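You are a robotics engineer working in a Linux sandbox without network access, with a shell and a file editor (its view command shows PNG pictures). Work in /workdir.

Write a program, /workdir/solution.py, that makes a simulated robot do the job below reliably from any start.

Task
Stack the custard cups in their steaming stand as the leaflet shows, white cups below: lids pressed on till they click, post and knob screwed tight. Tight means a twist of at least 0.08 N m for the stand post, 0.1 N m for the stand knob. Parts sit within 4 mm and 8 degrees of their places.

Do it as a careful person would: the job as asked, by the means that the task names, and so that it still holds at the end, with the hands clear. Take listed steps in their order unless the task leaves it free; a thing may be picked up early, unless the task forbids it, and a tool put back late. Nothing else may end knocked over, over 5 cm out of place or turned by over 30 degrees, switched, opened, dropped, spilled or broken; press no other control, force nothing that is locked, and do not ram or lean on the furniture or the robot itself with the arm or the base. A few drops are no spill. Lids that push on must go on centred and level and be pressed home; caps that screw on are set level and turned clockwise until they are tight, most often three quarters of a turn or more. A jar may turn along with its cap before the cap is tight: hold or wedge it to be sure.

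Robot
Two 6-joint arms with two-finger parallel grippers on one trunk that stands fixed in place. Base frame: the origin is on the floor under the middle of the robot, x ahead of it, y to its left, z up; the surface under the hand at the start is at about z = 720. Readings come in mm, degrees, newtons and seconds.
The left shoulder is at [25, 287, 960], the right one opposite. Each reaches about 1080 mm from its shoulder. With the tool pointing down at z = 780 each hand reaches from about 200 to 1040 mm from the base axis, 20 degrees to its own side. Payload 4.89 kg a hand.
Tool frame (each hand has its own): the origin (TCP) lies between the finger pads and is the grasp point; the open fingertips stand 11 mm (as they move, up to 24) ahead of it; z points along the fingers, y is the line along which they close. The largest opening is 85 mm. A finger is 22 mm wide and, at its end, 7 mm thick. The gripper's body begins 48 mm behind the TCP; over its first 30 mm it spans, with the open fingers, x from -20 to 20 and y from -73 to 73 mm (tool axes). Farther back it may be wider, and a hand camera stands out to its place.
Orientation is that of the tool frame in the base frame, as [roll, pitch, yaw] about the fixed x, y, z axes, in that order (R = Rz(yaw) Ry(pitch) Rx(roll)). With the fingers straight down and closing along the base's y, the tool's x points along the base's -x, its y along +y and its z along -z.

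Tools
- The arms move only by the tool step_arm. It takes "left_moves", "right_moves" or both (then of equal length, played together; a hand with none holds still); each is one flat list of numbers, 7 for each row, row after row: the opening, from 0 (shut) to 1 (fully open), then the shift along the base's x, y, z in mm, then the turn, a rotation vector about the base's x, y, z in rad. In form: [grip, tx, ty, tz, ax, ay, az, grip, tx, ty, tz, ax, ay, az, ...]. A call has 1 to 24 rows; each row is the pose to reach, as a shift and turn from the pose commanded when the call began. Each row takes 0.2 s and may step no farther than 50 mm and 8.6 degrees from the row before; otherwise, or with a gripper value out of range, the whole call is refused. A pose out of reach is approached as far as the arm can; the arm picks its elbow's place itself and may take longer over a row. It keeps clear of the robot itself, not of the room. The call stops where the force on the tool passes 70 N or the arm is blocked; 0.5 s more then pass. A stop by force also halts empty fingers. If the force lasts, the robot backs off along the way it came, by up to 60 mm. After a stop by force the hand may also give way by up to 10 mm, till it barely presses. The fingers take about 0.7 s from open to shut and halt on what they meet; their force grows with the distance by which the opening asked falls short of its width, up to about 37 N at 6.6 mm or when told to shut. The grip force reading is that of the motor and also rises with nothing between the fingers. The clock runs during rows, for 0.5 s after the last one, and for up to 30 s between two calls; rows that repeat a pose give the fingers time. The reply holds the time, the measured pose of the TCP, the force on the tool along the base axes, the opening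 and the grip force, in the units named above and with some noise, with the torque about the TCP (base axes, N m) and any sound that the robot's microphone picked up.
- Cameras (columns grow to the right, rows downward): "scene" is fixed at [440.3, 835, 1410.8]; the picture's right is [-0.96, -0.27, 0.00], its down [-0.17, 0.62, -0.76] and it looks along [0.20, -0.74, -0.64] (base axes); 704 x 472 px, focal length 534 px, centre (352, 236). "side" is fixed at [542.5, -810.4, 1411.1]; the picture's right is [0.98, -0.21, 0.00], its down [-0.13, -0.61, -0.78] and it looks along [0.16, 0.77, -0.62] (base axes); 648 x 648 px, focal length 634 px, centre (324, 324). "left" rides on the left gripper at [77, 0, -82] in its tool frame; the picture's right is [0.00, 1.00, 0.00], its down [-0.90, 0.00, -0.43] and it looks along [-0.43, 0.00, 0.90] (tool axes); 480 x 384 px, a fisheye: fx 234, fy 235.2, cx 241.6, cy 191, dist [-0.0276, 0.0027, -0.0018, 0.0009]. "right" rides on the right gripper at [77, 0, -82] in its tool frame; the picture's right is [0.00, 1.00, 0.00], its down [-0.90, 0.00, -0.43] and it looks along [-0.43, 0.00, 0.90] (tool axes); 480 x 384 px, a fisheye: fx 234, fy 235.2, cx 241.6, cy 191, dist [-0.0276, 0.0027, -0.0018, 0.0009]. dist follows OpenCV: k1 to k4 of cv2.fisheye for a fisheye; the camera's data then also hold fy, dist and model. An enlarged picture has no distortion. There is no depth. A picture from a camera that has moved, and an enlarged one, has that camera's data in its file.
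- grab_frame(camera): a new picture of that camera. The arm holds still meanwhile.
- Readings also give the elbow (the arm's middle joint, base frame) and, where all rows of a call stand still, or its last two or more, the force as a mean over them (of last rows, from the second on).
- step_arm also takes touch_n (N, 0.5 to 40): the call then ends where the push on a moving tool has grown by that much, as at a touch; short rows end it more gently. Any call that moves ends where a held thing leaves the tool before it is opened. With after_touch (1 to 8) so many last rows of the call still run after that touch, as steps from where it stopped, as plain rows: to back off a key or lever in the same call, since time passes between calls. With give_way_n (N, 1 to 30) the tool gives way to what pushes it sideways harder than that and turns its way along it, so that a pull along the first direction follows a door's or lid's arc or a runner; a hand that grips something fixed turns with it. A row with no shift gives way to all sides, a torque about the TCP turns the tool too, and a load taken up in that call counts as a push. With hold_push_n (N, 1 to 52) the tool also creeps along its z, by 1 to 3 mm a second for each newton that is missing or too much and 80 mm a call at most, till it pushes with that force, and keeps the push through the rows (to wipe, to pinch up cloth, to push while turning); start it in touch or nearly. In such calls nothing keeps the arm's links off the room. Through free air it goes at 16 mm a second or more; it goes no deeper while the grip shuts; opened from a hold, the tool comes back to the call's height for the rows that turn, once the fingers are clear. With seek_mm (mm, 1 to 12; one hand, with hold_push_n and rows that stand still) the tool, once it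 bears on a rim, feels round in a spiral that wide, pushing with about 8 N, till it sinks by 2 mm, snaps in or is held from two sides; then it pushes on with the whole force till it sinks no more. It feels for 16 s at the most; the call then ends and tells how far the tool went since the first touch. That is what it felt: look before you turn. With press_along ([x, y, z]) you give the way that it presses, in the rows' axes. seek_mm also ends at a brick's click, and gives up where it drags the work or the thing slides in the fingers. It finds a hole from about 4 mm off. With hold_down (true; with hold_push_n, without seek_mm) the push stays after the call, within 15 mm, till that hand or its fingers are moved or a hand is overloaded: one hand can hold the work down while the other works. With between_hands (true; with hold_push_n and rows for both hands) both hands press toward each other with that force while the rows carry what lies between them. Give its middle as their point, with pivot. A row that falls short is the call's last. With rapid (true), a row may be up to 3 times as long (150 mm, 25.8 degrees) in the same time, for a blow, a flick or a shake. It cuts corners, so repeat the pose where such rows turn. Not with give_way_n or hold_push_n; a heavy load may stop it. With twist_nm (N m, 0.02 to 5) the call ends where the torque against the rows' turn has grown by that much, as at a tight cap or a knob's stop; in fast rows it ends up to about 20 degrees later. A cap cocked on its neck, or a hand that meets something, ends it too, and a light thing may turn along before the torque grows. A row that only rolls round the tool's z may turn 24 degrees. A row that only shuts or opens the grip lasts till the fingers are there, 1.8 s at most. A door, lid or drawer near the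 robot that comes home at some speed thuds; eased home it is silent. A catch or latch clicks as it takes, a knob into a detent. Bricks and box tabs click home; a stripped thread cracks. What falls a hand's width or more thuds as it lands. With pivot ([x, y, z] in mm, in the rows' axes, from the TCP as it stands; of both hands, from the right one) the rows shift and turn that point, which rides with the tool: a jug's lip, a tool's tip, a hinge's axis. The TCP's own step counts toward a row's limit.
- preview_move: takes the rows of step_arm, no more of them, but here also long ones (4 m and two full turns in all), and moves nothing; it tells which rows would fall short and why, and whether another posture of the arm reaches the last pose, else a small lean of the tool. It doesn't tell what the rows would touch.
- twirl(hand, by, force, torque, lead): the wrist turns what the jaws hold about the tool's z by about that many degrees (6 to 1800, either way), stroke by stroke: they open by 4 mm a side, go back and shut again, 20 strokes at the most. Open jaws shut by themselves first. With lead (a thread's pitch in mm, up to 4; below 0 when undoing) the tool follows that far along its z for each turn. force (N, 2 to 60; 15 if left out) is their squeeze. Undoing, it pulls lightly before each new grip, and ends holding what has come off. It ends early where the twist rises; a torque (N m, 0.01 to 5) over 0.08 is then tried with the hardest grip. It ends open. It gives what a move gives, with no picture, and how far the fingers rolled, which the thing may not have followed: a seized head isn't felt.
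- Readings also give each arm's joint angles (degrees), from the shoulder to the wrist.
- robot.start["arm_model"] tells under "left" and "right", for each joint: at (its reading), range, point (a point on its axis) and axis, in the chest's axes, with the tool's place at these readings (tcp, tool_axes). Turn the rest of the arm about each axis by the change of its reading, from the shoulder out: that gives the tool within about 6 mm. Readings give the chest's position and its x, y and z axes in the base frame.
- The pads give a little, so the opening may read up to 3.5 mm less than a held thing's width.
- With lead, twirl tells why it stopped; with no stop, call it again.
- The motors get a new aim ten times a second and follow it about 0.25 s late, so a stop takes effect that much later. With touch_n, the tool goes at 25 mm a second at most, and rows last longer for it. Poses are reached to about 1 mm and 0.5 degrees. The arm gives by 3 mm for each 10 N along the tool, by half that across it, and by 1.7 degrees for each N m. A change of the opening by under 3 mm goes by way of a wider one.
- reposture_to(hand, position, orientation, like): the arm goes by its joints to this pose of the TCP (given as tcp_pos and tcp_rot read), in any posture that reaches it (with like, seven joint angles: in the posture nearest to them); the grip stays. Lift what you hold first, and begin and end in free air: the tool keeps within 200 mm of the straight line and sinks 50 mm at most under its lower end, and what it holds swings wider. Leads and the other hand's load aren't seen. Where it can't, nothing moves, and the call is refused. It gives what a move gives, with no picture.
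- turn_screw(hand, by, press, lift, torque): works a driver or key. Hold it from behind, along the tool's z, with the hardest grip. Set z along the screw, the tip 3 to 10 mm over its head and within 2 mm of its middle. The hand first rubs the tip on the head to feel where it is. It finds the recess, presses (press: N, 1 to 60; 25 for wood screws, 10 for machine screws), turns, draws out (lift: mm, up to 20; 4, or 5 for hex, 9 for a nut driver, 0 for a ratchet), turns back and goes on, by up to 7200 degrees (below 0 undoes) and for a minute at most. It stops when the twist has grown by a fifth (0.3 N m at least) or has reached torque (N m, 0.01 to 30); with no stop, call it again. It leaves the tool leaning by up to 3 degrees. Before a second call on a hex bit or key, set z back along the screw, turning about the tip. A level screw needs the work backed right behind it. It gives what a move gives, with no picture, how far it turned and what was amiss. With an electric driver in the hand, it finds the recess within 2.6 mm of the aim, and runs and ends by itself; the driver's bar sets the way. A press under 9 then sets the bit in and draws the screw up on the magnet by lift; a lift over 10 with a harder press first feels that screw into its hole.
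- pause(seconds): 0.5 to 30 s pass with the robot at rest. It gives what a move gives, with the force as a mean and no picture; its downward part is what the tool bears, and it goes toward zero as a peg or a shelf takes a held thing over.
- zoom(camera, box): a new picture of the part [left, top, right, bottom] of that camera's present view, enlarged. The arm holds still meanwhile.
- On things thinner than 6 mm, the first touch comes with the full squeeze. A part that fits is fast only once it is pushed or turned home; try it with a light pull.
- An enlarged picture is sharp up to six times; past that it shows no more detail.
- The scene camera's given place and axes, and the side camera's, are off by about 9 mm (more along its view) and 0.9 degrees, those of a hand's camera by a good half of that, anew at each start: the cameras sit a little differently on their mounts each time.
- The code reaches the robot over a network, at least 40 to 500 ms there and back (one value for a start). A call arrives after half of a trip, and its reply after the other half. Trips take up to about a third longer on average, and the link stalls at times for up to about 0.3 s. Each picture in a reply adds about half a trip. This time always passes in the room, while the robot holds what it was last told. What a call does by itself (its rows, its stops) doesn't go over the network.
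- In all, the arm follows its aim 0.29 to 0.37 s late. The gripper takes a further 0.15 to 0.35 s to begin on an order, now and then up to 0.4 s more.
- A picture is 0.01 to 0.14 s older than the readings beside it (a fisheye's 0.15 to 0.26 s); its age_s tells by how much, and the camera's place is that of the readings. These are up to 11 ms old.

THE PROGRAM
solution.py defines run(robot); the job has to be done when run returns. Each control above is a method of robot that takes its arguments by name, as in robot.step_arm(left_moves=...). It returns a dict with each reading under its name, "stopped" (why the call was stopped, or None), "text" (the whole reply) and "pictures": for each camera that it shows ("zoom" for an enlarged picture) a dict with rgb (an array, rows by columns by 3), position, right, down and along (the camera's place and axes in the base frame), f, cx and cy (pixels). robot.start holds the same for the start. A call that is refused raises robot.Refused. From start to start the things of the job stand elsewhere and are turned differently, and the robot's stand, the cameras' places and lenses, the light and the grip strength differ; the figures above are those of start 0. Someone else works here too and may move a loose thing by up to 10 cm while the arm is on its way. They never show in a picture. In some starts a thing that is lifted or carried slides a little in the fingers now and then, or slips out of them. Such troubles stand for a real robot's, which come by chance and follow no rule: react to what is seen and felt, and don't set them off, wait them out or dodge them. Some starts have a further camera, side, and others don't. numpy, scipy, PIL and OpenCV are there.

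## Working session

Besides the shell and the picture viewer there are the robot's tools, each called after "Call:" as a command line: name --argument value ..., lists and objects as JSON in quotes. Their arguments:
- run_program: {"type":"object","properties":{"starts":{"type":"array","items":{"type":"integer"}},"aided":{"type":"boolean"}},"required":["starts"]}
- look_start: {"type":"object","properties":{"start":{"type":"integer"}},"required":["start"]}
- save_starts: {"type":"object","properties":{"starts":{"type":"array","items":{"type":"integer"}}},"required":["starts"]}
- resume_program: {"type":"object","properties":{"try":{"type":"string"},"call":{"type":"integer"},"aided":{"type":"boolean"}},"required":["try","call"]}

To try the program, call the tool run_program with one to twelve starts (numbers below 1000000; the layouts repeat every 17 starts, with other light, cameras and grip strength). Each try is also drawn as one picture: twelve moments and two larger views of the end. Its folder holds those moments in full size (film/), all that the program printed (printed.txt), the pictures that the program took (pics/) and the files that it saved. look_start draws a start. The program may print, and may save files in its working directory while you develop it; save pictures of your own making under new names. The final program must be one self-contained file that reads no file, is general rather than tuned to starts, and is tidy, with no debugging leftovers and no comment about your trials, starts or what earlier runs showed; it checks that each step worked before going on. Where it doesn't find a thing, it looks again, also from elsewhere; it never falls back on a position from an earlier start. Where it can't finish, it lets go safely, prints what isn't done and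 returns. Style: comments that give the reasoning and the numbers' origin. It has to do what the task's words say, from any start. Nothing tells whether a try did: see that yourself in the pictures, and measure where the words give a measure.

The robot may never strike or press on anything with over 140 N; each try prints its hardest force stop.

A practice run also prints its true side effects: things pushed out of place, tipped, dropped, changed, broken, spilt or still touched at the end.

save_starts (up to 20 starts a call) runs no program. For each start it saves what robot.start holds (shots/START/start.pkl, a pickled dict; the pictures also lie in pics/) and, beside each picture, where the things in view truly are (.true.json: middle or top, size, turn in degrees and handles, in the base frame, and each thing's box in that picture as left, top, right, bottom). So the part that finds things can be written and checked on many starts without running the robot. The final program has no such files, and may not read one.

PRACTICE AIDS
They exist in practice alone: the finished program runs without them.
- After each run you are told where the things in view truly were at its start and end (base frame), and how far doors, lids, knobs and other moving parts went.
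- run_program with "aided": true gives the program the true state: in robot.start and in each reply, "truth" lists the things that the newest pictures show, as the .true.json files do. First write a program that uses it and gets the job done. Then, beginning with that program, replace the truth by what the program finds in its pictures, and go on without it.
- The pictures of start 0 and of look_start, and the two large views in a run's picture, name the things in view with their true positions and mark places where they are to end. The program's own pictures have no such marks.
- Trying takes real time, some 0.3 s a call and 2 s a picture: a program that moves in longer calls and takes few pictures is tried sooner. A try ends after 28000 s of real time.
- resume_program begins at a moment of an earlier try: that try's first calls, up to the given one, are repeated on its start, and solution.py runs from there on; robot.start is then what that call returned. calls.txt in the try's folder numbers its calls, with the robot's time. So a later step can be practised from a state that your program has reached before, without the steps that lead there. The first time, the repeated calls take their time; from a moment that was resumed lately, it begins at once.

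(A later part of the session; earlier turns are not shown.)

Call:
run_program --starts '[150,151,152,153,154,155,156,157,158,159,160,161]'

```text
start 150: the program ran to its end; ended at 1315 s after 490 calls; force stops 0; side effects: none; picture: runs/027_start150/film.png
truly, at the start (base frame, mm): stand foot middle [828.0, 90.0, 742.0], turned -90.0 degrees; cup tier middle [833.0, 298.0, 756.0], turned -90.0 degrees; vanilla custard cup middle [586.0, 183.0, 749.0], turned 94.0 degrees; vanilla custard cup middle [690.0, 137.0, 749.0], turned -90.0 degrees; vanilla custard cup middle [690.0, 71.0, 749.0], turned -90.0 degrees; cup tier middle [833.0, -118.0, 756.0], turned -90.0 degrees; chocolate custard cup middle [685.0, -32.0, 749.0], turned -125.0 degrees; chocolate custard cup middle [655.0, -144.0, 749.0], turned -163.0 degrees; chocolate custard cup middle [851.0, -359.0, 745.0], turned 94.0 degrees; drip cover middle [693.0, 519.0, 737.0], turned 150.0 degrees; stand post middle [868.0, -280.0, 799.0], turned -90.0 degrees; cup lid middle [564.0, 269.0, 733.0], turned 159.0 degrees; cup lid middle [563.0, -24.0, 733.0], turned -71.0 degrees; cup lid middle [606.0, 71.0, 734.0], turned -90.0 degrees; cup lid middle [710.0, -268.0, 734.0], turned -98.0 degrees; cup lid middle [738.0, -353.0, 732.0], turned -163.0 degrees
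truly, at the end (base frame, mm): stand foot middle [828.0, 90.0, 742.0], turned -90.0 degrees; cup tier middle [829.0, 90.0, 828.0], turned -93.0 degrees; vanilla custard cup middle [855.0, 134.0, 769.0], turned 124.0 degrees; vanilla custard cup middle [774.0, 90.0, 769.0], turned -79.0 degrees; vanilla custard cup middle [855.0, 44.0, 769.0], turned -140.0 degrees; cup tier middle [829.0, 90.0, 772.0], turned -90.0 degrees; chocolate custard cup middle [858.0, 133.0, 825.0], turned -77.0 degrees; chocolate custard cup middle [852.0, 43.0, 825.0], turned -157.0 degrees; chocolate custard cup middle [776.0, 92.0, 825.0], turned 129.0 degrees; drip cover middle [829.0, 89.0, 865.0], turned 107.0 degrees; stand post middle [828.0, 90.0, 816.0], turned -59.0 degrees; cup lid middle [855.0, 44.0, 788.0], turned 131.0 degrees; cup lid middle [774.0, 90.0, 788.0], turned -85.0 degrees; cup lid middle [855.0, 134.0, 788.0], turned -52.0 degrees; cup lid middle [852.0, 43.0, 844.0], turned -99.0 degrees; cup lid middle [776.0, 92.0, 844.0], turned -124.0 degrees
Setback with 8 parts stacked: the yellow lid does not sit in its place
Setback with 8 parts stacked: the yellow lid does not sit in its place
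Setback with 17 parts stacked: the knob is not where it was seen

start 151: the program ran to its end; ended at 1073 s after 386 calls; force stops 0; side effects: none; picture: runs/027_start151/film.png
truly, at the start (base frame, mm): stand foot middle [828.0, 140.0, 742.0], turned -90.0 degrees; cup tier middle [833.0, 348.0, 756.0], turned -90.0 degrees; vanilla custard cup middle [700.0, 295.0, 749.0], turned 136.0 degrees; vanilla custard cup middle [690.0, 213.0, 749.0], turned -90.0 degrees; vanilla custard cup middle [678.0, 147.0, 749.0], turned -2.0 degrees; cup tier middle [833.0, -68.0, 756.0], turned -90.0 degrees; chocolate custard cup middle [689.0, -78.0, 749.0], turned 55.0 degrees; chocolate custard cup middle [668.0, -283.0, 749.0], turned 1.0 degrees; chocolate custard cup middle [823.0, -356.0, 741.0], turned 55.0 degrees; drip cover middle [660.0, 475.0, 737.0], turned -90.0 degrees; stand post middle [868.0, -230.0, 799.0], turned -90.0 degrees; cup lid middle [565.0, 319.0, 734.0], turned 35.0 degrees; cup lid middle [576.0, 217.0, 734.0], turned 92.0 degrees; cup lid middle [563.0, 126.0, 733.0], turned -114.0 degrees; cup lid middle [565.0, -1.0, 734.0], turned 5.0 degrees; cup lid middle [588.0, -94.0, 734.0], turned -75.0 degrees
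truly, at the end (base frame, mm): stand foot middle [828.0, 140.0, 742.0], turned -90.0 degrees; cup tier middle [829.0, 140.0, 828.0], turned -93.0 degrees; vanilla custard cup middle [855.0, 187.0, 769.0], turned 125.0 degrees; vanilla custard cup middle [854.0, 95.0, 769.0], turned -149.0 degrees; vanilla custard cup middle [774.0, 141.0, 769.0], turned 7.0 degrees; cup tier middle [828.0, 140.0, 772.0], turned -91.0 degrees; chocolate custard cup middle [858.0, 184.0, 825.0], turned 102.0 degrees; chocolate custard cup middle [853.0, 93.0, 825.0], turned 7.0 degrees; chocolate custard cup middle [777.0, 143.0, 825.0], turned 91.0 degrees; drip cover middle [829.0, 140.0, 865.0], turned -115.0 degrees; stand post middle [828.0, 140.0, 816.0], turned -57.0 degrees; cup lid middle [855.0, 187.0, 788.0], turned 54.0 degrees; cup lid middle [854.0, 95.0, 788.0], turned 41.0 degrees; cup lid middle [774.0, 141.0, 788.0], turned -138.0 degrees; cup lid middle [853.0, 93.0, 844.0], turned -9.0 degrees; cup lid middle [858.0, 184.0, 844.0], turned -25.0 degrees

start 152: the program ran to its end; ended at 1041 s after 381 calls; force stops 0; side effects: none; picture: runs/027_start152/film.png
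truly, at the start (base frame, mm): stand foot middle [778.0, 190.0, 742.0], turned -90.0 degrees; cup tier middle [783.0, 398.0, 756.0], turned -90.0 degrees; vanilla custard cup middle [640.0, 411.0, 749.0], turned 13.0 degrees; vanilla custard cup middle [605.0, 260.0, 749.0], turned 8.0 degrees; vanilla custard cup middle [641.0, 137.0, 749.0], turned -166.0 degrees; cup tier middle [783.0, -18.0, 756.0], turned -90.0 degrees; chocolate custard cup middle [635.0, -81.0, 749.0], turned -143.0 degrees; chocolate custard cup middle [591.0, -217.0, 749.0], turned -44.0 degrees; chocolate custard cup middle [696.0, -263.0, 745.0], turned -106.0 degrees; drip cover middle [670.0, 591.0, 737.0], turned -176.0 degrees; stand post middle [818.0, -180.0, 799.0], turned -90.0 degrees; cup lid middle [522.0, 417.0, 734.0], turned 13.0 degrees; cup lid middle [525.0, 249.0, 734.0], turned -78.0 degrees; cup lid middle [532.0, 157.0, 734.0], turned 151.0 degrees; cup lid middle [556.0, 49.0, 734.0], turned -90.0 degrees; cup lid middle [516.0, -59.0, 734.0], turned -180.0 degrees
truly, at the end (base frame, mm): stand foot middle [777.0, 191.0, 742.0], turned -89.0 degrees; cup tier middle [777.0, 191.0, 828.0], turned -90.0 degrees; vanilla custard cup middle [802.0, 237.0, 769.0], turned 23.0 degrees; vanilla custard cup middle [804.0, 147.0, 769.0], turned -9.0 degrees; vanilla custard cup middle [724.0, 190.0, 769.0], turned -151.0 degrees; cup tier middle [777.0, 191.0, 772.0], turned -89.0 degrees; chocolate custard cup middle [804.0, 146.0, 825.0], turned -132.0 degrees; chocolate custard cup middle [803.0, 237.0, 825.0], turned 16.0 degrees; chocolate custard cup middle [724.0, 190.0, 825.0], turned -63.0 degrees; drip cover middle [777.0, 191.0, 865.0], turned 147.0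 degrees; stand post middle [777.0, 191.0, 816.0], turned -75.0 degrees; cup lid middle [802.0, 237.0, 788.0], turned 12.0 degrees; cup lid middle [724.0, 190.0, 788.0], turned -39.0 degrees; cup lid middle [804.0, 147.0, 788.0], turned 140.0 degrees; cup lid middle [803.0, 237.0, 844.0], turned -49.0 degrees; cup lid middle [804.0, 146.0, 844.0], turned -166.0 degrees

start 153: the program ran to its end; ended at 1219 s after 402 calls; force stops 0; side effects: none; picture: runs/027_start153/film.png
truly, at the start (base frame, mm): stand foot middle [830.0, 53.0, 742.0], turned -91.0 degrees; cup tier middle [839.0, 261.0, 756.0], turned -91.0 degrees; vanilla custard cup middle [826.0, 400.0, 749.0], turned -70.0 degrees; vanilla custard cup middle [694.0, 129.0, 749.0], turned -91.0 degrees; vanilla custard cup middle [604.0, -2.0, 749.0], turned 101.0 degrees; cup tier middle [831.0, -155.0, 756.0], turned -91.0 degrees; chocolate custard cup middle [674.0, -98.0, 749.0], turned -3.0 degrees; chocolate custard cup middle [835.0, -387.0, 747.0], turned -125.0 degrees; chocolate custard cup middle [676.0, -390.0, 746.0], turned 133.0 degrees; drip cover middle [669.0, 391.0, 737.0], turned -91.0 degrees; stand post middle [863.0, -318.0, 799.0], turned -91.0 degrees; cup lid middle [602.0, 253.0, 734.0], turned -120.0 degrees; cup lid middle [586.0, 135.0, 734.0], turned 117.0 degrees; cup lid middle [698.0, 246.0, 734.0], turned 113.0 degrees; cup lid middle [590.0, -97.0, 734.0], turned 166.0 degrees; cup lid middle [604.0, -176.0, 734.0], turned -91.0 degrees
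truly, at the end (base frame, mm): stand foot middle [831.0, 54.0, 742.0], turned -91.0 degrees; cup tier middle [831.0, 54.0, 828.0], turned -94.0 degrees; vanilla custard cup middle [857.0, 102.0, 769.0], turned -59.0 degrees; vanilla custard cup middle [857.0, 9.0, 769.0], turned -41.0 degrees; vanilla custard cup middle [777.0, 55.0, 769.0], turned 81.0 degrees; cup tier middle [831.0, 55.0, 772.0], turned -90.0 degrees; chocolate custard cup middle [862.0, 97.0, 825.0], turned 46.0 degrees; chocolate custard cup middle [779.0, 58.0, 825.0], turned -86.0 degrees; chocolate custard cup middle [854.0, 6.0, 825.0], turned -130.0 degrees; drip cover middle [831.0, 55.0, 865.0], turned -126.0 degrees; stand post middle [831.0, 54.0, 816.0], turned -68.0 degrees; cup lid middle [857.0, 102.0, 788.0], turned -100.0 degrees; cup lid middle [857.0, 9.0, 788.0], turned 108.0 degrees; cup lid middle [777.0, 55.0, 788.0], turned 71.0 degrees; cup lid middle [854.0, 6.0, 844.0], turned 165.0 degrees; cup lid middle [862.0, 97.0, 844.0], turned -31.0 degrees

start 154: the program ran to its end; ended at 1100 s after 412 calls; force stops 0; side effects: none; picture: runs/027_start154/film.png
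truly, at the start (base frame, mm): stand foot middle [828.0, 140.0, 742.0], turned -90.0 degrees; cup tier middle [833.0, 348.0, 756.0], turned -90.0 degrees; vanilla custard cup middle [687.0, 288.0, 749.0], turned 113.0 degrees; vanilla custard cup middle [690.0, 213.0, 749.0], turned -90.0 degrees; vanilla custard cup middle [690.0, 121.0, 749.0], turned -90.0 degrees; cup tier middle [848.0, -59.0, 756.0], turned 5.0 degrees; chocolate custard cup middle [690.0, -1.0, 749.0], turned -90.0 degrees; chocolate custard cup middle [690.0, -93.0, 749.0], turned -90.0 degrees; chocolate custard cup middle [614.0, -270.0, 749.0], turned -120.0 degrees; drip cover middle [660.0, 475.0, 737.0], turned -90.0 degrees; stand post middle [868.0, -230.0, 799.0], turned -90.0 degrees; cup lid middle [606.0, 305.0, 734.0], turned -90.0 degrees; cup lid middle [606.0, 213.0, 734.0], turned -90.0 degrees; cup lid middle [601.0, 87.0, 734.0], turned -112.0 degrees; cup lid middle [752.0, -243.0, 734.0], turned 98.0 degrees; cup lid middle [605.0, -55.0, 734.0], turned 105.0 degrees
truly, at the end (base frame, mm): stand foot middle [828.0, 140.0, 742.0], turned -90.0 degrees; cup tier middle [828.0, 140.0, 828.0], turned -90.0 degrees; vanilla custard cup middle [775.0, 138.0, 769.0], turned 113.0 degrees; vanilla custard cup middle [854.0, 94.0, 769.0], turned -71.0 degrees; vanilla custard cup middle [854.0, 185.0, 769.0], turned -60.0 degrees; cup tier middle [828.0, 139.0, 772.0], turned 30.0 degrees; chocolate custard cup middle [856.0, 95.0, 825.0], turned -89.0 degrees; chocolate custard cup middle [854.0, 187.0, 825.0], turned -39.0 degrees; chocolate custard cup middle [775.0, 139.0, 825.0], turned -90.0 degrees; drip cover middle [827.0, 140.0, 865.0], turned -121.0 degrees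; stand post middle [828.0, 140.0, 816.0], turned -58.0 degrees; cup lid middle [775.0, 138.0, 788.0], turned -100.0 degrees; cup lid middle [854.0, 94.0, 788.0], turned -93.0 degrees; cup lid middle [854.0, 185.0, 788.0], turned -70.0 degrees; cup lid middle [775.0, 139.0, 844.0], turned 128.0 degrees; cup lid middle [854.0, 187.0, 844.0], turned 155.0 degrees
Setback with 1 parts stacked: the teal lid did not stay where it was seen

start 155: the program ran to its end; ended at 1102 s after 400 calls; force stops 0; side effects: none; picture: runs/027_start155/film.png
truly, at the start (base frame, mm): stand foot middle [878.0, 40.0, 742.0], turned -90.0 degrees; cup tier middle [883.0, 248.0, 756.0], turned -90.0 degrees; vanilla custard cup middle [740.0, 205.0, 749.0], turned -90.0 degrees; vanilla custard cup middle [740.0, 113.0, 749.0], turned -90.0 degrees; vanilla custard cup middle [740.0, 21.0, 749.0], turned -90.0 degrees; cup tier middle [899.0, -147.0, 756.0], turned -89.0 degrees; chocolate custard cup middle [660.0, -11.0, 749.0], turned 94.0 degrees; chocolate custard cup middle [746.0, -98.0, 749.0], turned -5.0 degrees; chocolate custard cup middle [1058.0, -272.0, 741.0], turned 15.0 degrees; drip cover middle [677.0, 466.0, 737.0], turned -46.0 degrees; stand post middle [918.0, -330.0, 799.0], turned -90.0 degrees; cup lid middle [633.0, 216.0, 734.0], turned 35.0 degrees; cup lid middle [658.0, 72.0, 734.0], turned 82.0 degrees; cup lid middle [638.0, -198.0, 734.0], turned 116.0 degrees; cup lid middle [662.0, -86.0, 734.0], turned 171.0 degrees; cup lid middle [761.0, -410.0, 731.0], turned -113.0 degrees
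truly, at the end (base frame, mm): stand foot middle [849.0, 68.0, 742.0], turned -91.0 degrees; cup tier middle [849.0, 68.0, 772.0], turned -89.0 degrees; vanilla custard cup middle [874.0, 115.0, 769.0], turned -58.0 degrees; vanilla custard cup middle [795.0, 68.0, 769.0], turned -39.0 degrees; vanilla custard cup middle [875.0, 23.0, 769.0], turned -29.0 degrees; cup tier middle [850.0, 68.0, 828.0], turned -90.0 degrees; chocolate custard cup middle [877.0, 22.0, 825.0], turned 104.0 degrees; chocolate custard cup middle [876.0, 115.0, 825.0], turned 45.0 degrees; chocolate custard cup middle [797.0, 67.0, 825.0], turned -17.0 degrees; drip cover middle [850.0, 69.0, 865.0], turned -77.0 degrees; stand post middle [849.0, 68.0, 816.0], turned -61.0 degrees; cup lid middle [875.0, 23.0, 788.0], turned 5.0 degrees; cup lid middle [795.0, 68.0, 788.0], turned 132.0 degrees; cup lid middle [874.0, 115.0, 788.0], turned 177.0 degrees; cup lid middle [876.0, 115.0, 844.0], turned -149.0 degrees; cup lid middle [797.0, 67.0, 844.0], turned -74.0 degrees

start 156: the program ran to its end; ended at 1093 s after 381 calls; force stops 0; side effects: none; picture: runs/027_start156/film.png
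truly, at the start (base frame, mm): stand foot middle [875.0, 108.0, 742.0], turned -88.0 degrees; cup tier middle [875.0, 316.0, 756.0], turned -88.0 degrees; vanilla custard cup middle [734.0, 230.0, 749.0], turned 167.0 degrees; vanilla custard cup middle [846.0, 450.0, 749.0], turned 87.0 degrees; vanilla custard cup middle [738.0, 85.0, 749.0], turned -88.0 degrees; cup tier middle [873.0, -84.0, 756.0], turned -177.0 degrees; chocolate custard cup middle [734.0, -16.0, 749.0], turned -169.0 degrees; chocolate custard cup middle [821.0, -249.0, 749.0], turned -98.0 degrees; chocolate custard cup middle [852.0, -408.0, 741.0], turned -149.0 degrees; drip cover middle [698.0, 438.0, 737.0], turned -88.0 degrees; stand post middle [925.0, -261.0, 799.0], turned -88.0 degrees; cup lid middle [649.0, 267.0, 734.0], turned -88.0 degrees; cup lid middle [651.0, 175.0, 734.0], turned -88.0 degrees; cup lid middle [611.0, 77.0, 733.0], turned 43.0 degrees; cup lid middle [656.0, -20.0, 734.0], turned 81.0 degrees; cup lid middle [643.0, -145.0, 734.0], turned 24.0 degrees
truly, at the end (base frame, mm): stand foot middle [875.0, 108.0, 742.0], turned -89.0 degrees; cup tier middle [876.0, 108.0, 772.0], turned -89.0 degrees; vanilla custard cup middle [823.0, 105.0, 769.0], turned 169.0 degrees; vanilla custard cup middle [903.0, 63.0, 769.0], turned 58.0 degrees; vanilla custard cup middle [902.0, 152.0, 769.0], turned 33.0 degrees; cup tier middle [876.0, 108.0, 828.0], turned 149.0 degrees; chocolate custard cup middle [902.0, 153.0, 825.0], turned -131.0 degrees; chocolate custard cup middle [902.0, 62.0, 825.0], turned -19.0 degrees; chocolate custard cup middle [823.0, 108.0, 825.0], turned -99.0 degrees; drip cover middle [875.0, 107.0, 865.0], turned -111.0 degrees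; stand post middle [875.0, 108.0, 816.0], turned -55.0 degrees; cup lid middle [903.0, 63.0, 788.0], turned -119.0 degrees; cup lid middle [902.0, 153.0, 788.0], turned -30.0 degrees; cup lid middle [823.0, 105.0, 788.0], turned 101.0 degrees; cup lid middle [902.0, 153.0, 844.0], turned 132.0 degrees; cup lid middle [902.0, 62.0, 844.0], turned 24.0 degrees

start 157: the program ran to its end; ended at 1119 s after 385 calls; force stops 0; side effects: none; picture: runs/027_start157/film.png
truly, at the start (base frame, mm): stand foot middle [928.0, 140.0, 742.0], turned -90.0 degrees; cup tier middle [933.0, 348.0, 756.0], turned -90.0 degrees; vanilla custard cup middle [790.0, 305.0, 749.0], turned -90.0 degrees; vanilla custard cup middle [790.0, 213.0, 749.0], turned -90.0 degrees; vanilla custard cup middle [700.0, 300.0, 749.0], turned 166.0 degrees; cup tier middle [933.0, -68.0, 756.0], turned -90.0 degrees; chocolate custard cup middle [769.0, 17.0, 749.0], turned 89.0 degrees; chocolate custard cup middle [1044.0, -269.0, 746.0], turned 148.0 degrees; chocolate custard cup middle [780.0, 91.0, 749.0], turned -66.0 degrees; drip cover middle [760.0, 475.0, 737.0], turned -90.0 degrees; stand post middle [968.0, -230.0, 799.0], turned -90.0 degrees; cup lid middle [914.0, 490.0, 734.0], turned -59.0 degrees; cup lid middle [673.0, 223.0, 734.0], turned 1.0 degrees; cup lid middle [670.0, 126.0, 734.0], turned -146.0 degrees; cup lid middle [673.0, 9.0, 734.0], turned 41.0 degrees; cup lid middle [802.0, -102.0, 734.0], turned 77.0 degrees
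truly, at the end (base frame, mm): stand foot middle [896.0, 148.0, 742.0], turned -88.0 degrees; cup tier middle [897.0, 148.0, 828.0], turned -95.0 degrees; vanilla custard cup middle [924.0, 194.0, 769.0], turned 11.0 degrees; vanilla custard cup middle [843.0, 146.0, 769.0], turned -79.0 degrees; vanilla custard cup middle [924.0, 101.0, 769.0], turned 147.0 degrees; cup tier middle [897.0, 147.0, 772.0], turned -89.0 degrees; chocolate custard cup middle [926.0, 190.0, 825.0], turned 154.0 degrees; chocolate custard cup middle [844.0, 152.0, 825.0], turned 174.0 degrees; chocolate custard cup middle [918.0, 100.0, 825.0], turned -103.0 degrees; drip cover middle [896.0, 147.0, 865.0], turned -127.0 degrees; stand post middle [896.0, 148.0, 816.0], turned -51.0 degrees; cup lid middle [843.0, 146.0, 788.0], turned -70.0 degrees; cup lid middle [924.0, 194.0, 788.0], turned 31.0 degrees; cup lid middle [924.0, 101.0, 788.0], turned -166.0 degrees; cup lid middle [926.0, 190.0, 844.0], turned 81.0 degrees; cup lid middle [918.0, 100.0, 844.0], turned 43.0 degrees

start 158: the program ran to its end; ended at 992 s after 374 calls; force stops 0; side effects: none; picture: runs/027_start158/film.png
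truly, at the start (base frame, mm): stand foot middle [878.0, 140.0, 742.0], turned -90.0 degrees; cup tier middle [880.0, 446.0, 756.0], turned -89.0 degrees; vanilla custard cup middle [740.0, 305.0, 749.0], turned -90.0 degrees; vanilla custard cup middle [740.0, 213.0, 749.0], turned -90.0 degrees; vanilla custard cup middle [740.0, 121.0, 749.0], turned -90.0 degrees; cup tier middle [883.0, -68.0, 756.0], turned -90.0 degrees; chocolate custard cup middle [727.0, 15.0, 749.0], turned -107.0 degrees; chocolate custard cup middle [917.0, -336.0, 741.0], turned 48.0 degrees; chocolate custard cup middle [974.0, -203.0, 749.0], turned 1.0 degrees; drip cover middle [671.0, 457.0, 737.0], turned -65.0 degrees; stand post middle [918.0, -230.0, 799.0], turned -90.0 degrees; cup lid middle [656.0, 305.0, 734.0], turned -90.0 degrees; cup lid middle [656.0, 213.0, 734.0], turned -90.0 degrees; cup lid middle [656.0, 121.0, 734.0], turned -90.0 degrees; cup lid middle [639.0, 33.0, 734.0], turned -5.0 degrees; cup lid middle [656.0, -93.0, 734.0], turned -90.0 degrees
truly, at the end (base frame, mm): stand foot middle [877.0, 139.0, 742.0], turned -90.0 degrees; cup tier middle [878.0, 139.0, 828.0], turned -90.0 degrees; vanilla custard cup middle [823.0, 140.0, 769.0], turned -91.0 degrees; vanilla custard cup middle [903.0, 94.0, 769.0], turned 180.0 degrees; vanilla custard cup middle [904.0, 184.0, 769.0], turned -59.0 degrees; cup tier middle [877.0, 140.0, 772.0], turned -90.0 degrees; chocolate custard cup middle [904.0, 184.0, 825.0], turned -66.0 degrees; chocolate custard cup middle [825.0, 139.0, 825.0], turned 80.0 degrees; chocolate custard cup middle [904.0, 94.0, 825.0], turned 70.0 degrees; drip cover middle [878.0, 139.0, 865.0], turned -92.0 degrees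; stand post middle [877.0, 139.0, 816.0], turned -69.0 degrees; cup lid middle [903.0, 94.0, 788.0], turned -131.0 degrees; cup lid middle [823.0, 140.0, 788.0], turned -121.0 degrees; cup lid middle [904.0, 184.0, 788.0], turned -28.0 degrees; cup lid middle [825.0, 139.0, 844.0], turned 3.0 degrees; cup lid middle [904.0, 94.0, 844.0], turned -90.0 degrees

start 159: the program ran to its end; ended at 1150 s after 401 calls; force stops 0; side effects: none; picture: runs/027_start159/film.png
truly, at the start (base frame, mm): stand foot middle [528.0, 190.0, 742.0], turned -90.0 degrees; cup tier middle [533.0, 398.0, 756.0], turned -90.0 degrees; vanilla custard cup middle [407.0, 353.0, 749.0], turned -92.0 degrees; vanilla custard cup middle [395.0, 428.0, 749.0], turned -5.0 degrees; vanilla custard cup middle [394.0, 197.0, 749.0], turned 93.0 degrees; cup tier middle [533.0, -18.0, 756.0], turned -90.0 degrees; chocolate custard cup middle [383.0, 103.0, 749.0], turned -2.0 degrees; chocolate custard cup middle [390.0, -43.0, 749.0], turned -90.0 degrees; chocolate custard cup middle [624.0, -156.0, 749.0], turned 1.0 degrees; drip cover middle [341.0, 558.0, 737.0], turned -1.0 degrees; stand post middle [568.0, -180.0, 799.0], turned -90.0 degrees; cup lid middle [273.0, 341.0, 734.0], turned 167.0 degrees; cup lid middle [306.0, 263.0, 734.0], turned -90.0 degrees; cup lid middle [293.0, 176.0, 734.0], turned -180.0 degrees; cup lid middle [265.0, 84.0, 734.0], turned 125.0 degrees; cup lid middle [301.0, -128.0, 734.0], turned 42.0 degrees
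truly, at the end (base frame, mm): stand foot middle [528.0, 190.0, 742.0], turned -90.0 degrees; cup tier middle [529.0, 190.0, 828.0], turned -92.0 degrees; vanilla custard cup middle [476.0, 189.0, 769.0], turned -102.0 degrees; vanilla custard cup middle [555.0, 144.0, 769.0], turned -74.0 degrees; vanilla custard cup middle [554.0, 237.0, 769.0], turned 124.0 degrees; cup tier middle [528.0, 191.0, 772.0], turned -90.0 degrees; chocolate custard cup middle [475.0, 192.0, 825.0], turned 15.0 degrees; chocolate custard cup middle [553.0, 143.0, 825.0], turned -73.0 degrees; chocolate custard cup middle [558.0, 235.0, 825.0], turned 28.0 degrees; drip cover middle [529.0, 191.0, 865.0], turned -64.0 degrees; stand post middle [528.0, 190.0, 816.0], turned -56.0 degrees; cup lid middle [476.0, 189.0, 788.0], turned 6.0 degrees; cup lid middle [555.0, 144.0, 788.0], turned -101.0 degrees; cup lid middle [554.0, 237.0, 788.0], turned 149.0 degrees; cup lid middle [475.0, 192.0, 844.0], turned 166.0 degrees; cup lid middle [558.0, 235.0, 844.0], turned 61.0 degrees
Setback with 8 parts stacked: the right arm was stopped: it fell short of its goal
Setback with 8 parts stacked: the yellow lid could not be pushed free

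start 160: the program ran to its end; ended at 1167 s after 385 calls; force stops 0; side effects: none; picture: runs/027_start160/film.png
truly, at the start (base frame, mm): stand foot middle [940.0, 143.0, 742.0], turned -90.0 degrees; cup tier middle [945.0, 351.0, 756.0], turned -90.0 degrees; vanilla custard cup middle [797.0, 342.0, 749.0], turned -120.0 degrees; vanilla custard cup middle [802.0, 216.0, 749.0], turned -90.0 degrees; vanilla custard cup middle [802.0, 124.0, 749.0], turned -90.0 degrees; cup tier middle [945.0, -65.0, 756.0], turned -90.0 degrees; chocolate custard cup middle [802.0, 2.0, 749.0], turned -90.0 degrees; chocolate custard cup middle [918.0, -203.0, 749.0], turned -173.0 degrees; chocolate custard cup middle [961.0, -276.0, 749.0], turned 93.0 degrees; drip cover middle [740.0, 512.0, 737.0], turned -108.0 degrees; stand post middle [980.0, -227.0, 799.0], turned -90.0 degrees; cup lid middle [684.0, 322.0, 734.0], turned 141.0 degrees; cup lid middle [718.0, 216.0, 734.0], turned -90.0 degrees; cup lid middle [713.0, 114.0, 734.0], turned 90.0 degrees; cup lid middle [718.0, 2.0, 734.0], turned -90.0 degrees; cup lid middle [757.0, -89.0, 734.0], turned -159.0 degrees
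truly, at the end (base frame, mm): stand foot middle [915.0, 166.0, 742.0], turned -89.0 degrees; cup tier middle [915.0, 167.0, 772.0], turned -90.0 degrees; vanilla custard cup middle [941.0, 120.0, 769.0], turned -141.0 degrees; vanilla custard cup middle [861.0, 166.0, 769.0], turned -80.0 degrees; vanilla custard cup middle [941.0, 213.0, 769.0], turned -160.0 degrees; cup tier middle [916.0, 166.0, 828.0], turned -92.0 degrees; chocolate custard cup middle [943.0, 210.0, 825.0], turned -45.0 degrees; chocolate custard cup middle [939.0, 119.0, 825.0], turned -123.0 degrees; chocolate custard cup middle [861.0, 167.0, 825.0], turned 121.0 degrees; drip cover middle [915.0, 165.0, 865.0], turned -142.0 degrees; stand post middle [915.0, 166.0, 816.0], turned -56.0 degrees; cup lid middle [941.0, 213.0, 788.0], turned 159.0 degrees; cup lid middle [941.0, 120.0, 788.0], turned -112.0 degrees; cup lid middle [861.0, 166.0, 788.0], turned 61.0 degrees; cup lid middle [943.0, 210.0, 844.0], turned -40.0 degrees; cup lid middle [939.0, 119.0, 844.0], turned -161.0 degrees

start 161: the program ran to its end; ended at 1181 s after 454 calls; force stops 0; side effects: none; picture: runs/027_start161/film.png
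truly, at the start (base frame, mm): stand foot middle [828.0, 40.0, 742.0], turned -90.0 degrees; cup tier middle [833.0, 248.0, 756.0], turned -90.0 degrees; vanilla custard cup middle [698.0, 212.0, 749.0], turned 116.0 degrees; vanilla custard cup middle [678.0, 126.0, 749.0], turned -67.0 degrees; vanilla custard cup middle [673.0, -14.0, 749.0], turned 156.0 degrees; cup tier middle [833.0, -168.0, 756.0], turned -90.0 degrees; chocolate custard cup middle [690.0, -101.0, 749.0], turned -90.0 degrees; chocolate custard cup middle [778.0, -381.0, 749.0], turned -123.0 degrees; chocolate custard cup middle [559.0, -344.0, 747.0], turned 51.0 degrees; drip cover middle [660.0, 375.0, 737.0], turned -90.0 degrees; stand post middle [868.0, -330.0, 799.0], turned -90.0 degrees; cup lid middle [606.0, 205.0, 734.0], turned -90.0 degrees; cup lid middle [578.0, 103.0, 734.0], turned 73.0 degrees; cup lid middle [585.0, 13.0, 734.0], turned -7.0 degrees; cup lid middle [578.0, -76.0, 734.0], turned -83.0 degrees; cup lid middle [627.0, -180.0, 734.0], turned -33.0 degrees
truly, at the end (base frame, mm): stand foot middle [828.0, 40.0, 742.0], turned -90.0 degrees; cup tier middle [828.0, 41.0, 828.0], turned -92.0 degrees; vanilla custard cup middle [854.0, 86.0, 769.0], turned 147.0 degrees; vanilla custard cup middle [853.0, -6.0, 769.0], turned 161.0 degrees; vanilla custard cup middle [773.0, 40.0, 769.0], turned 177.0 degrees; cup tier middle [827.0, 40.0, 772.0], turned -90.0 degrees; chocolate custard cup middle [856.0, 84.0, 825.0], turned -40.0 degrees; chocolate custard cup middle [852.0, -6.0, 825.0], turned -136.0 degrees; chocolate custard cup middle [776.0, 43.0, 825.0], turned 85.0 degrees; drip cover middle [828.0, 40.0, 865.0], turned -113.0 degrees;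 stand post middle [828.0, 40.0, 816.0], turned -64.0 degrees; cup lid middle [773.0, 40.0, 788.0], turned -90.0 degrees; cup lid middle [854.0, 86.0, 788.0], turned 146.0 degrees; cup lid middle [853.0, -6.0, 788.0], turned 42.0 degrees; cup lid middle [852.0, -6.0, 844.0], turned -93.0 degrees; cup lid middle [856.0, 84.0, 844.0], turned 28.0 degrees
Setback with 6 parts stacked: the yellow lid slipped out of the fingers
Setback with 8 parts stacked: the yellow lid slipped out of the fingers
Setback with 17 parts stacked: the knob slipped out of the fingers
```

```bash
cd /workdir && for s in 150 151 152 153 154 155 156 157 158 159 160 161; do echo "== $s"; cat runs/027_start$s/printed.txt | cut -c1-160; done; ls runs/027_start150 runs/027_start150/film; cat dev/mont.py
```

```text
== 150
Setback with 8 parts stacked: the yellow lid does not sit in its place
Setback with 8 parts stacked: the yellow lid does not sit in its place
Setback with 17 parts stacked: the knob is not where it was seen
== 151
== 152
== 153
== 154
Setback with 1 parts stacked: the teal lid did not stay where it was seen
== 155
== 156
== 157
== 158
== 159
Setback with 8 parts stacked: the right arm was stopped: it fell short of its goal
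Setback with 8 parts stacked: the yellow lid could not be pushed free
== 160
== 161
Setback with 6 parts stacked: the yellow lid slipped out of the fingers
Setback with 8 parts stacked: the yellow lid slipped out of the fingers
Setback with 17 parts stacked: the knob slipped out of the fingers
runs/027_start150:
calls.txt
film
film.png
pics
printed.txt
solution.py

runs/027_start150/film:
00_0s.png
01_46s.png
02_91s.png
03_132s.png
04_172s.png
05_325s.png
06_404s.png
07_558s.png
08_698s.png
09_953s.png
10_1113s.png
11_1315s.png
import sys, cv2, numpy as np
# usage: mont.py out cols size files...
out,cols,size=sys.argv[1],int(sys.argv[2]),int(sys.argv[3]); ims=[]
for f in sys.argv[4:]:
    im=cv2.imread(f); s=size/max(im.shape[:2]); im=cv2.resize(im,None,fx=s,fy=s,interpolation=cv2.INTER_AREA if s<1 else cv2.INTER_CUBIC)
    cv2.putText(im,f.split('/')[-1][:14],(3,14),0,0.45,(0,0,255),1); ims.append(im)
h=max(i.shape[0] for i in ims); w=max(i.shape[1] for i in ims)
ims=[cv2.copyMakeBorder(i,0,h-i.shape[0],0,w-i.shape[1],0) for i in ims]
while len(ims)%cols: ims.append(np.zeros_like(ims[0]))
cv2.imwrite(out,np.vstack([np.hstack(ims[i:i+cols]) for i in range(0,len(ims),cols)]))
```

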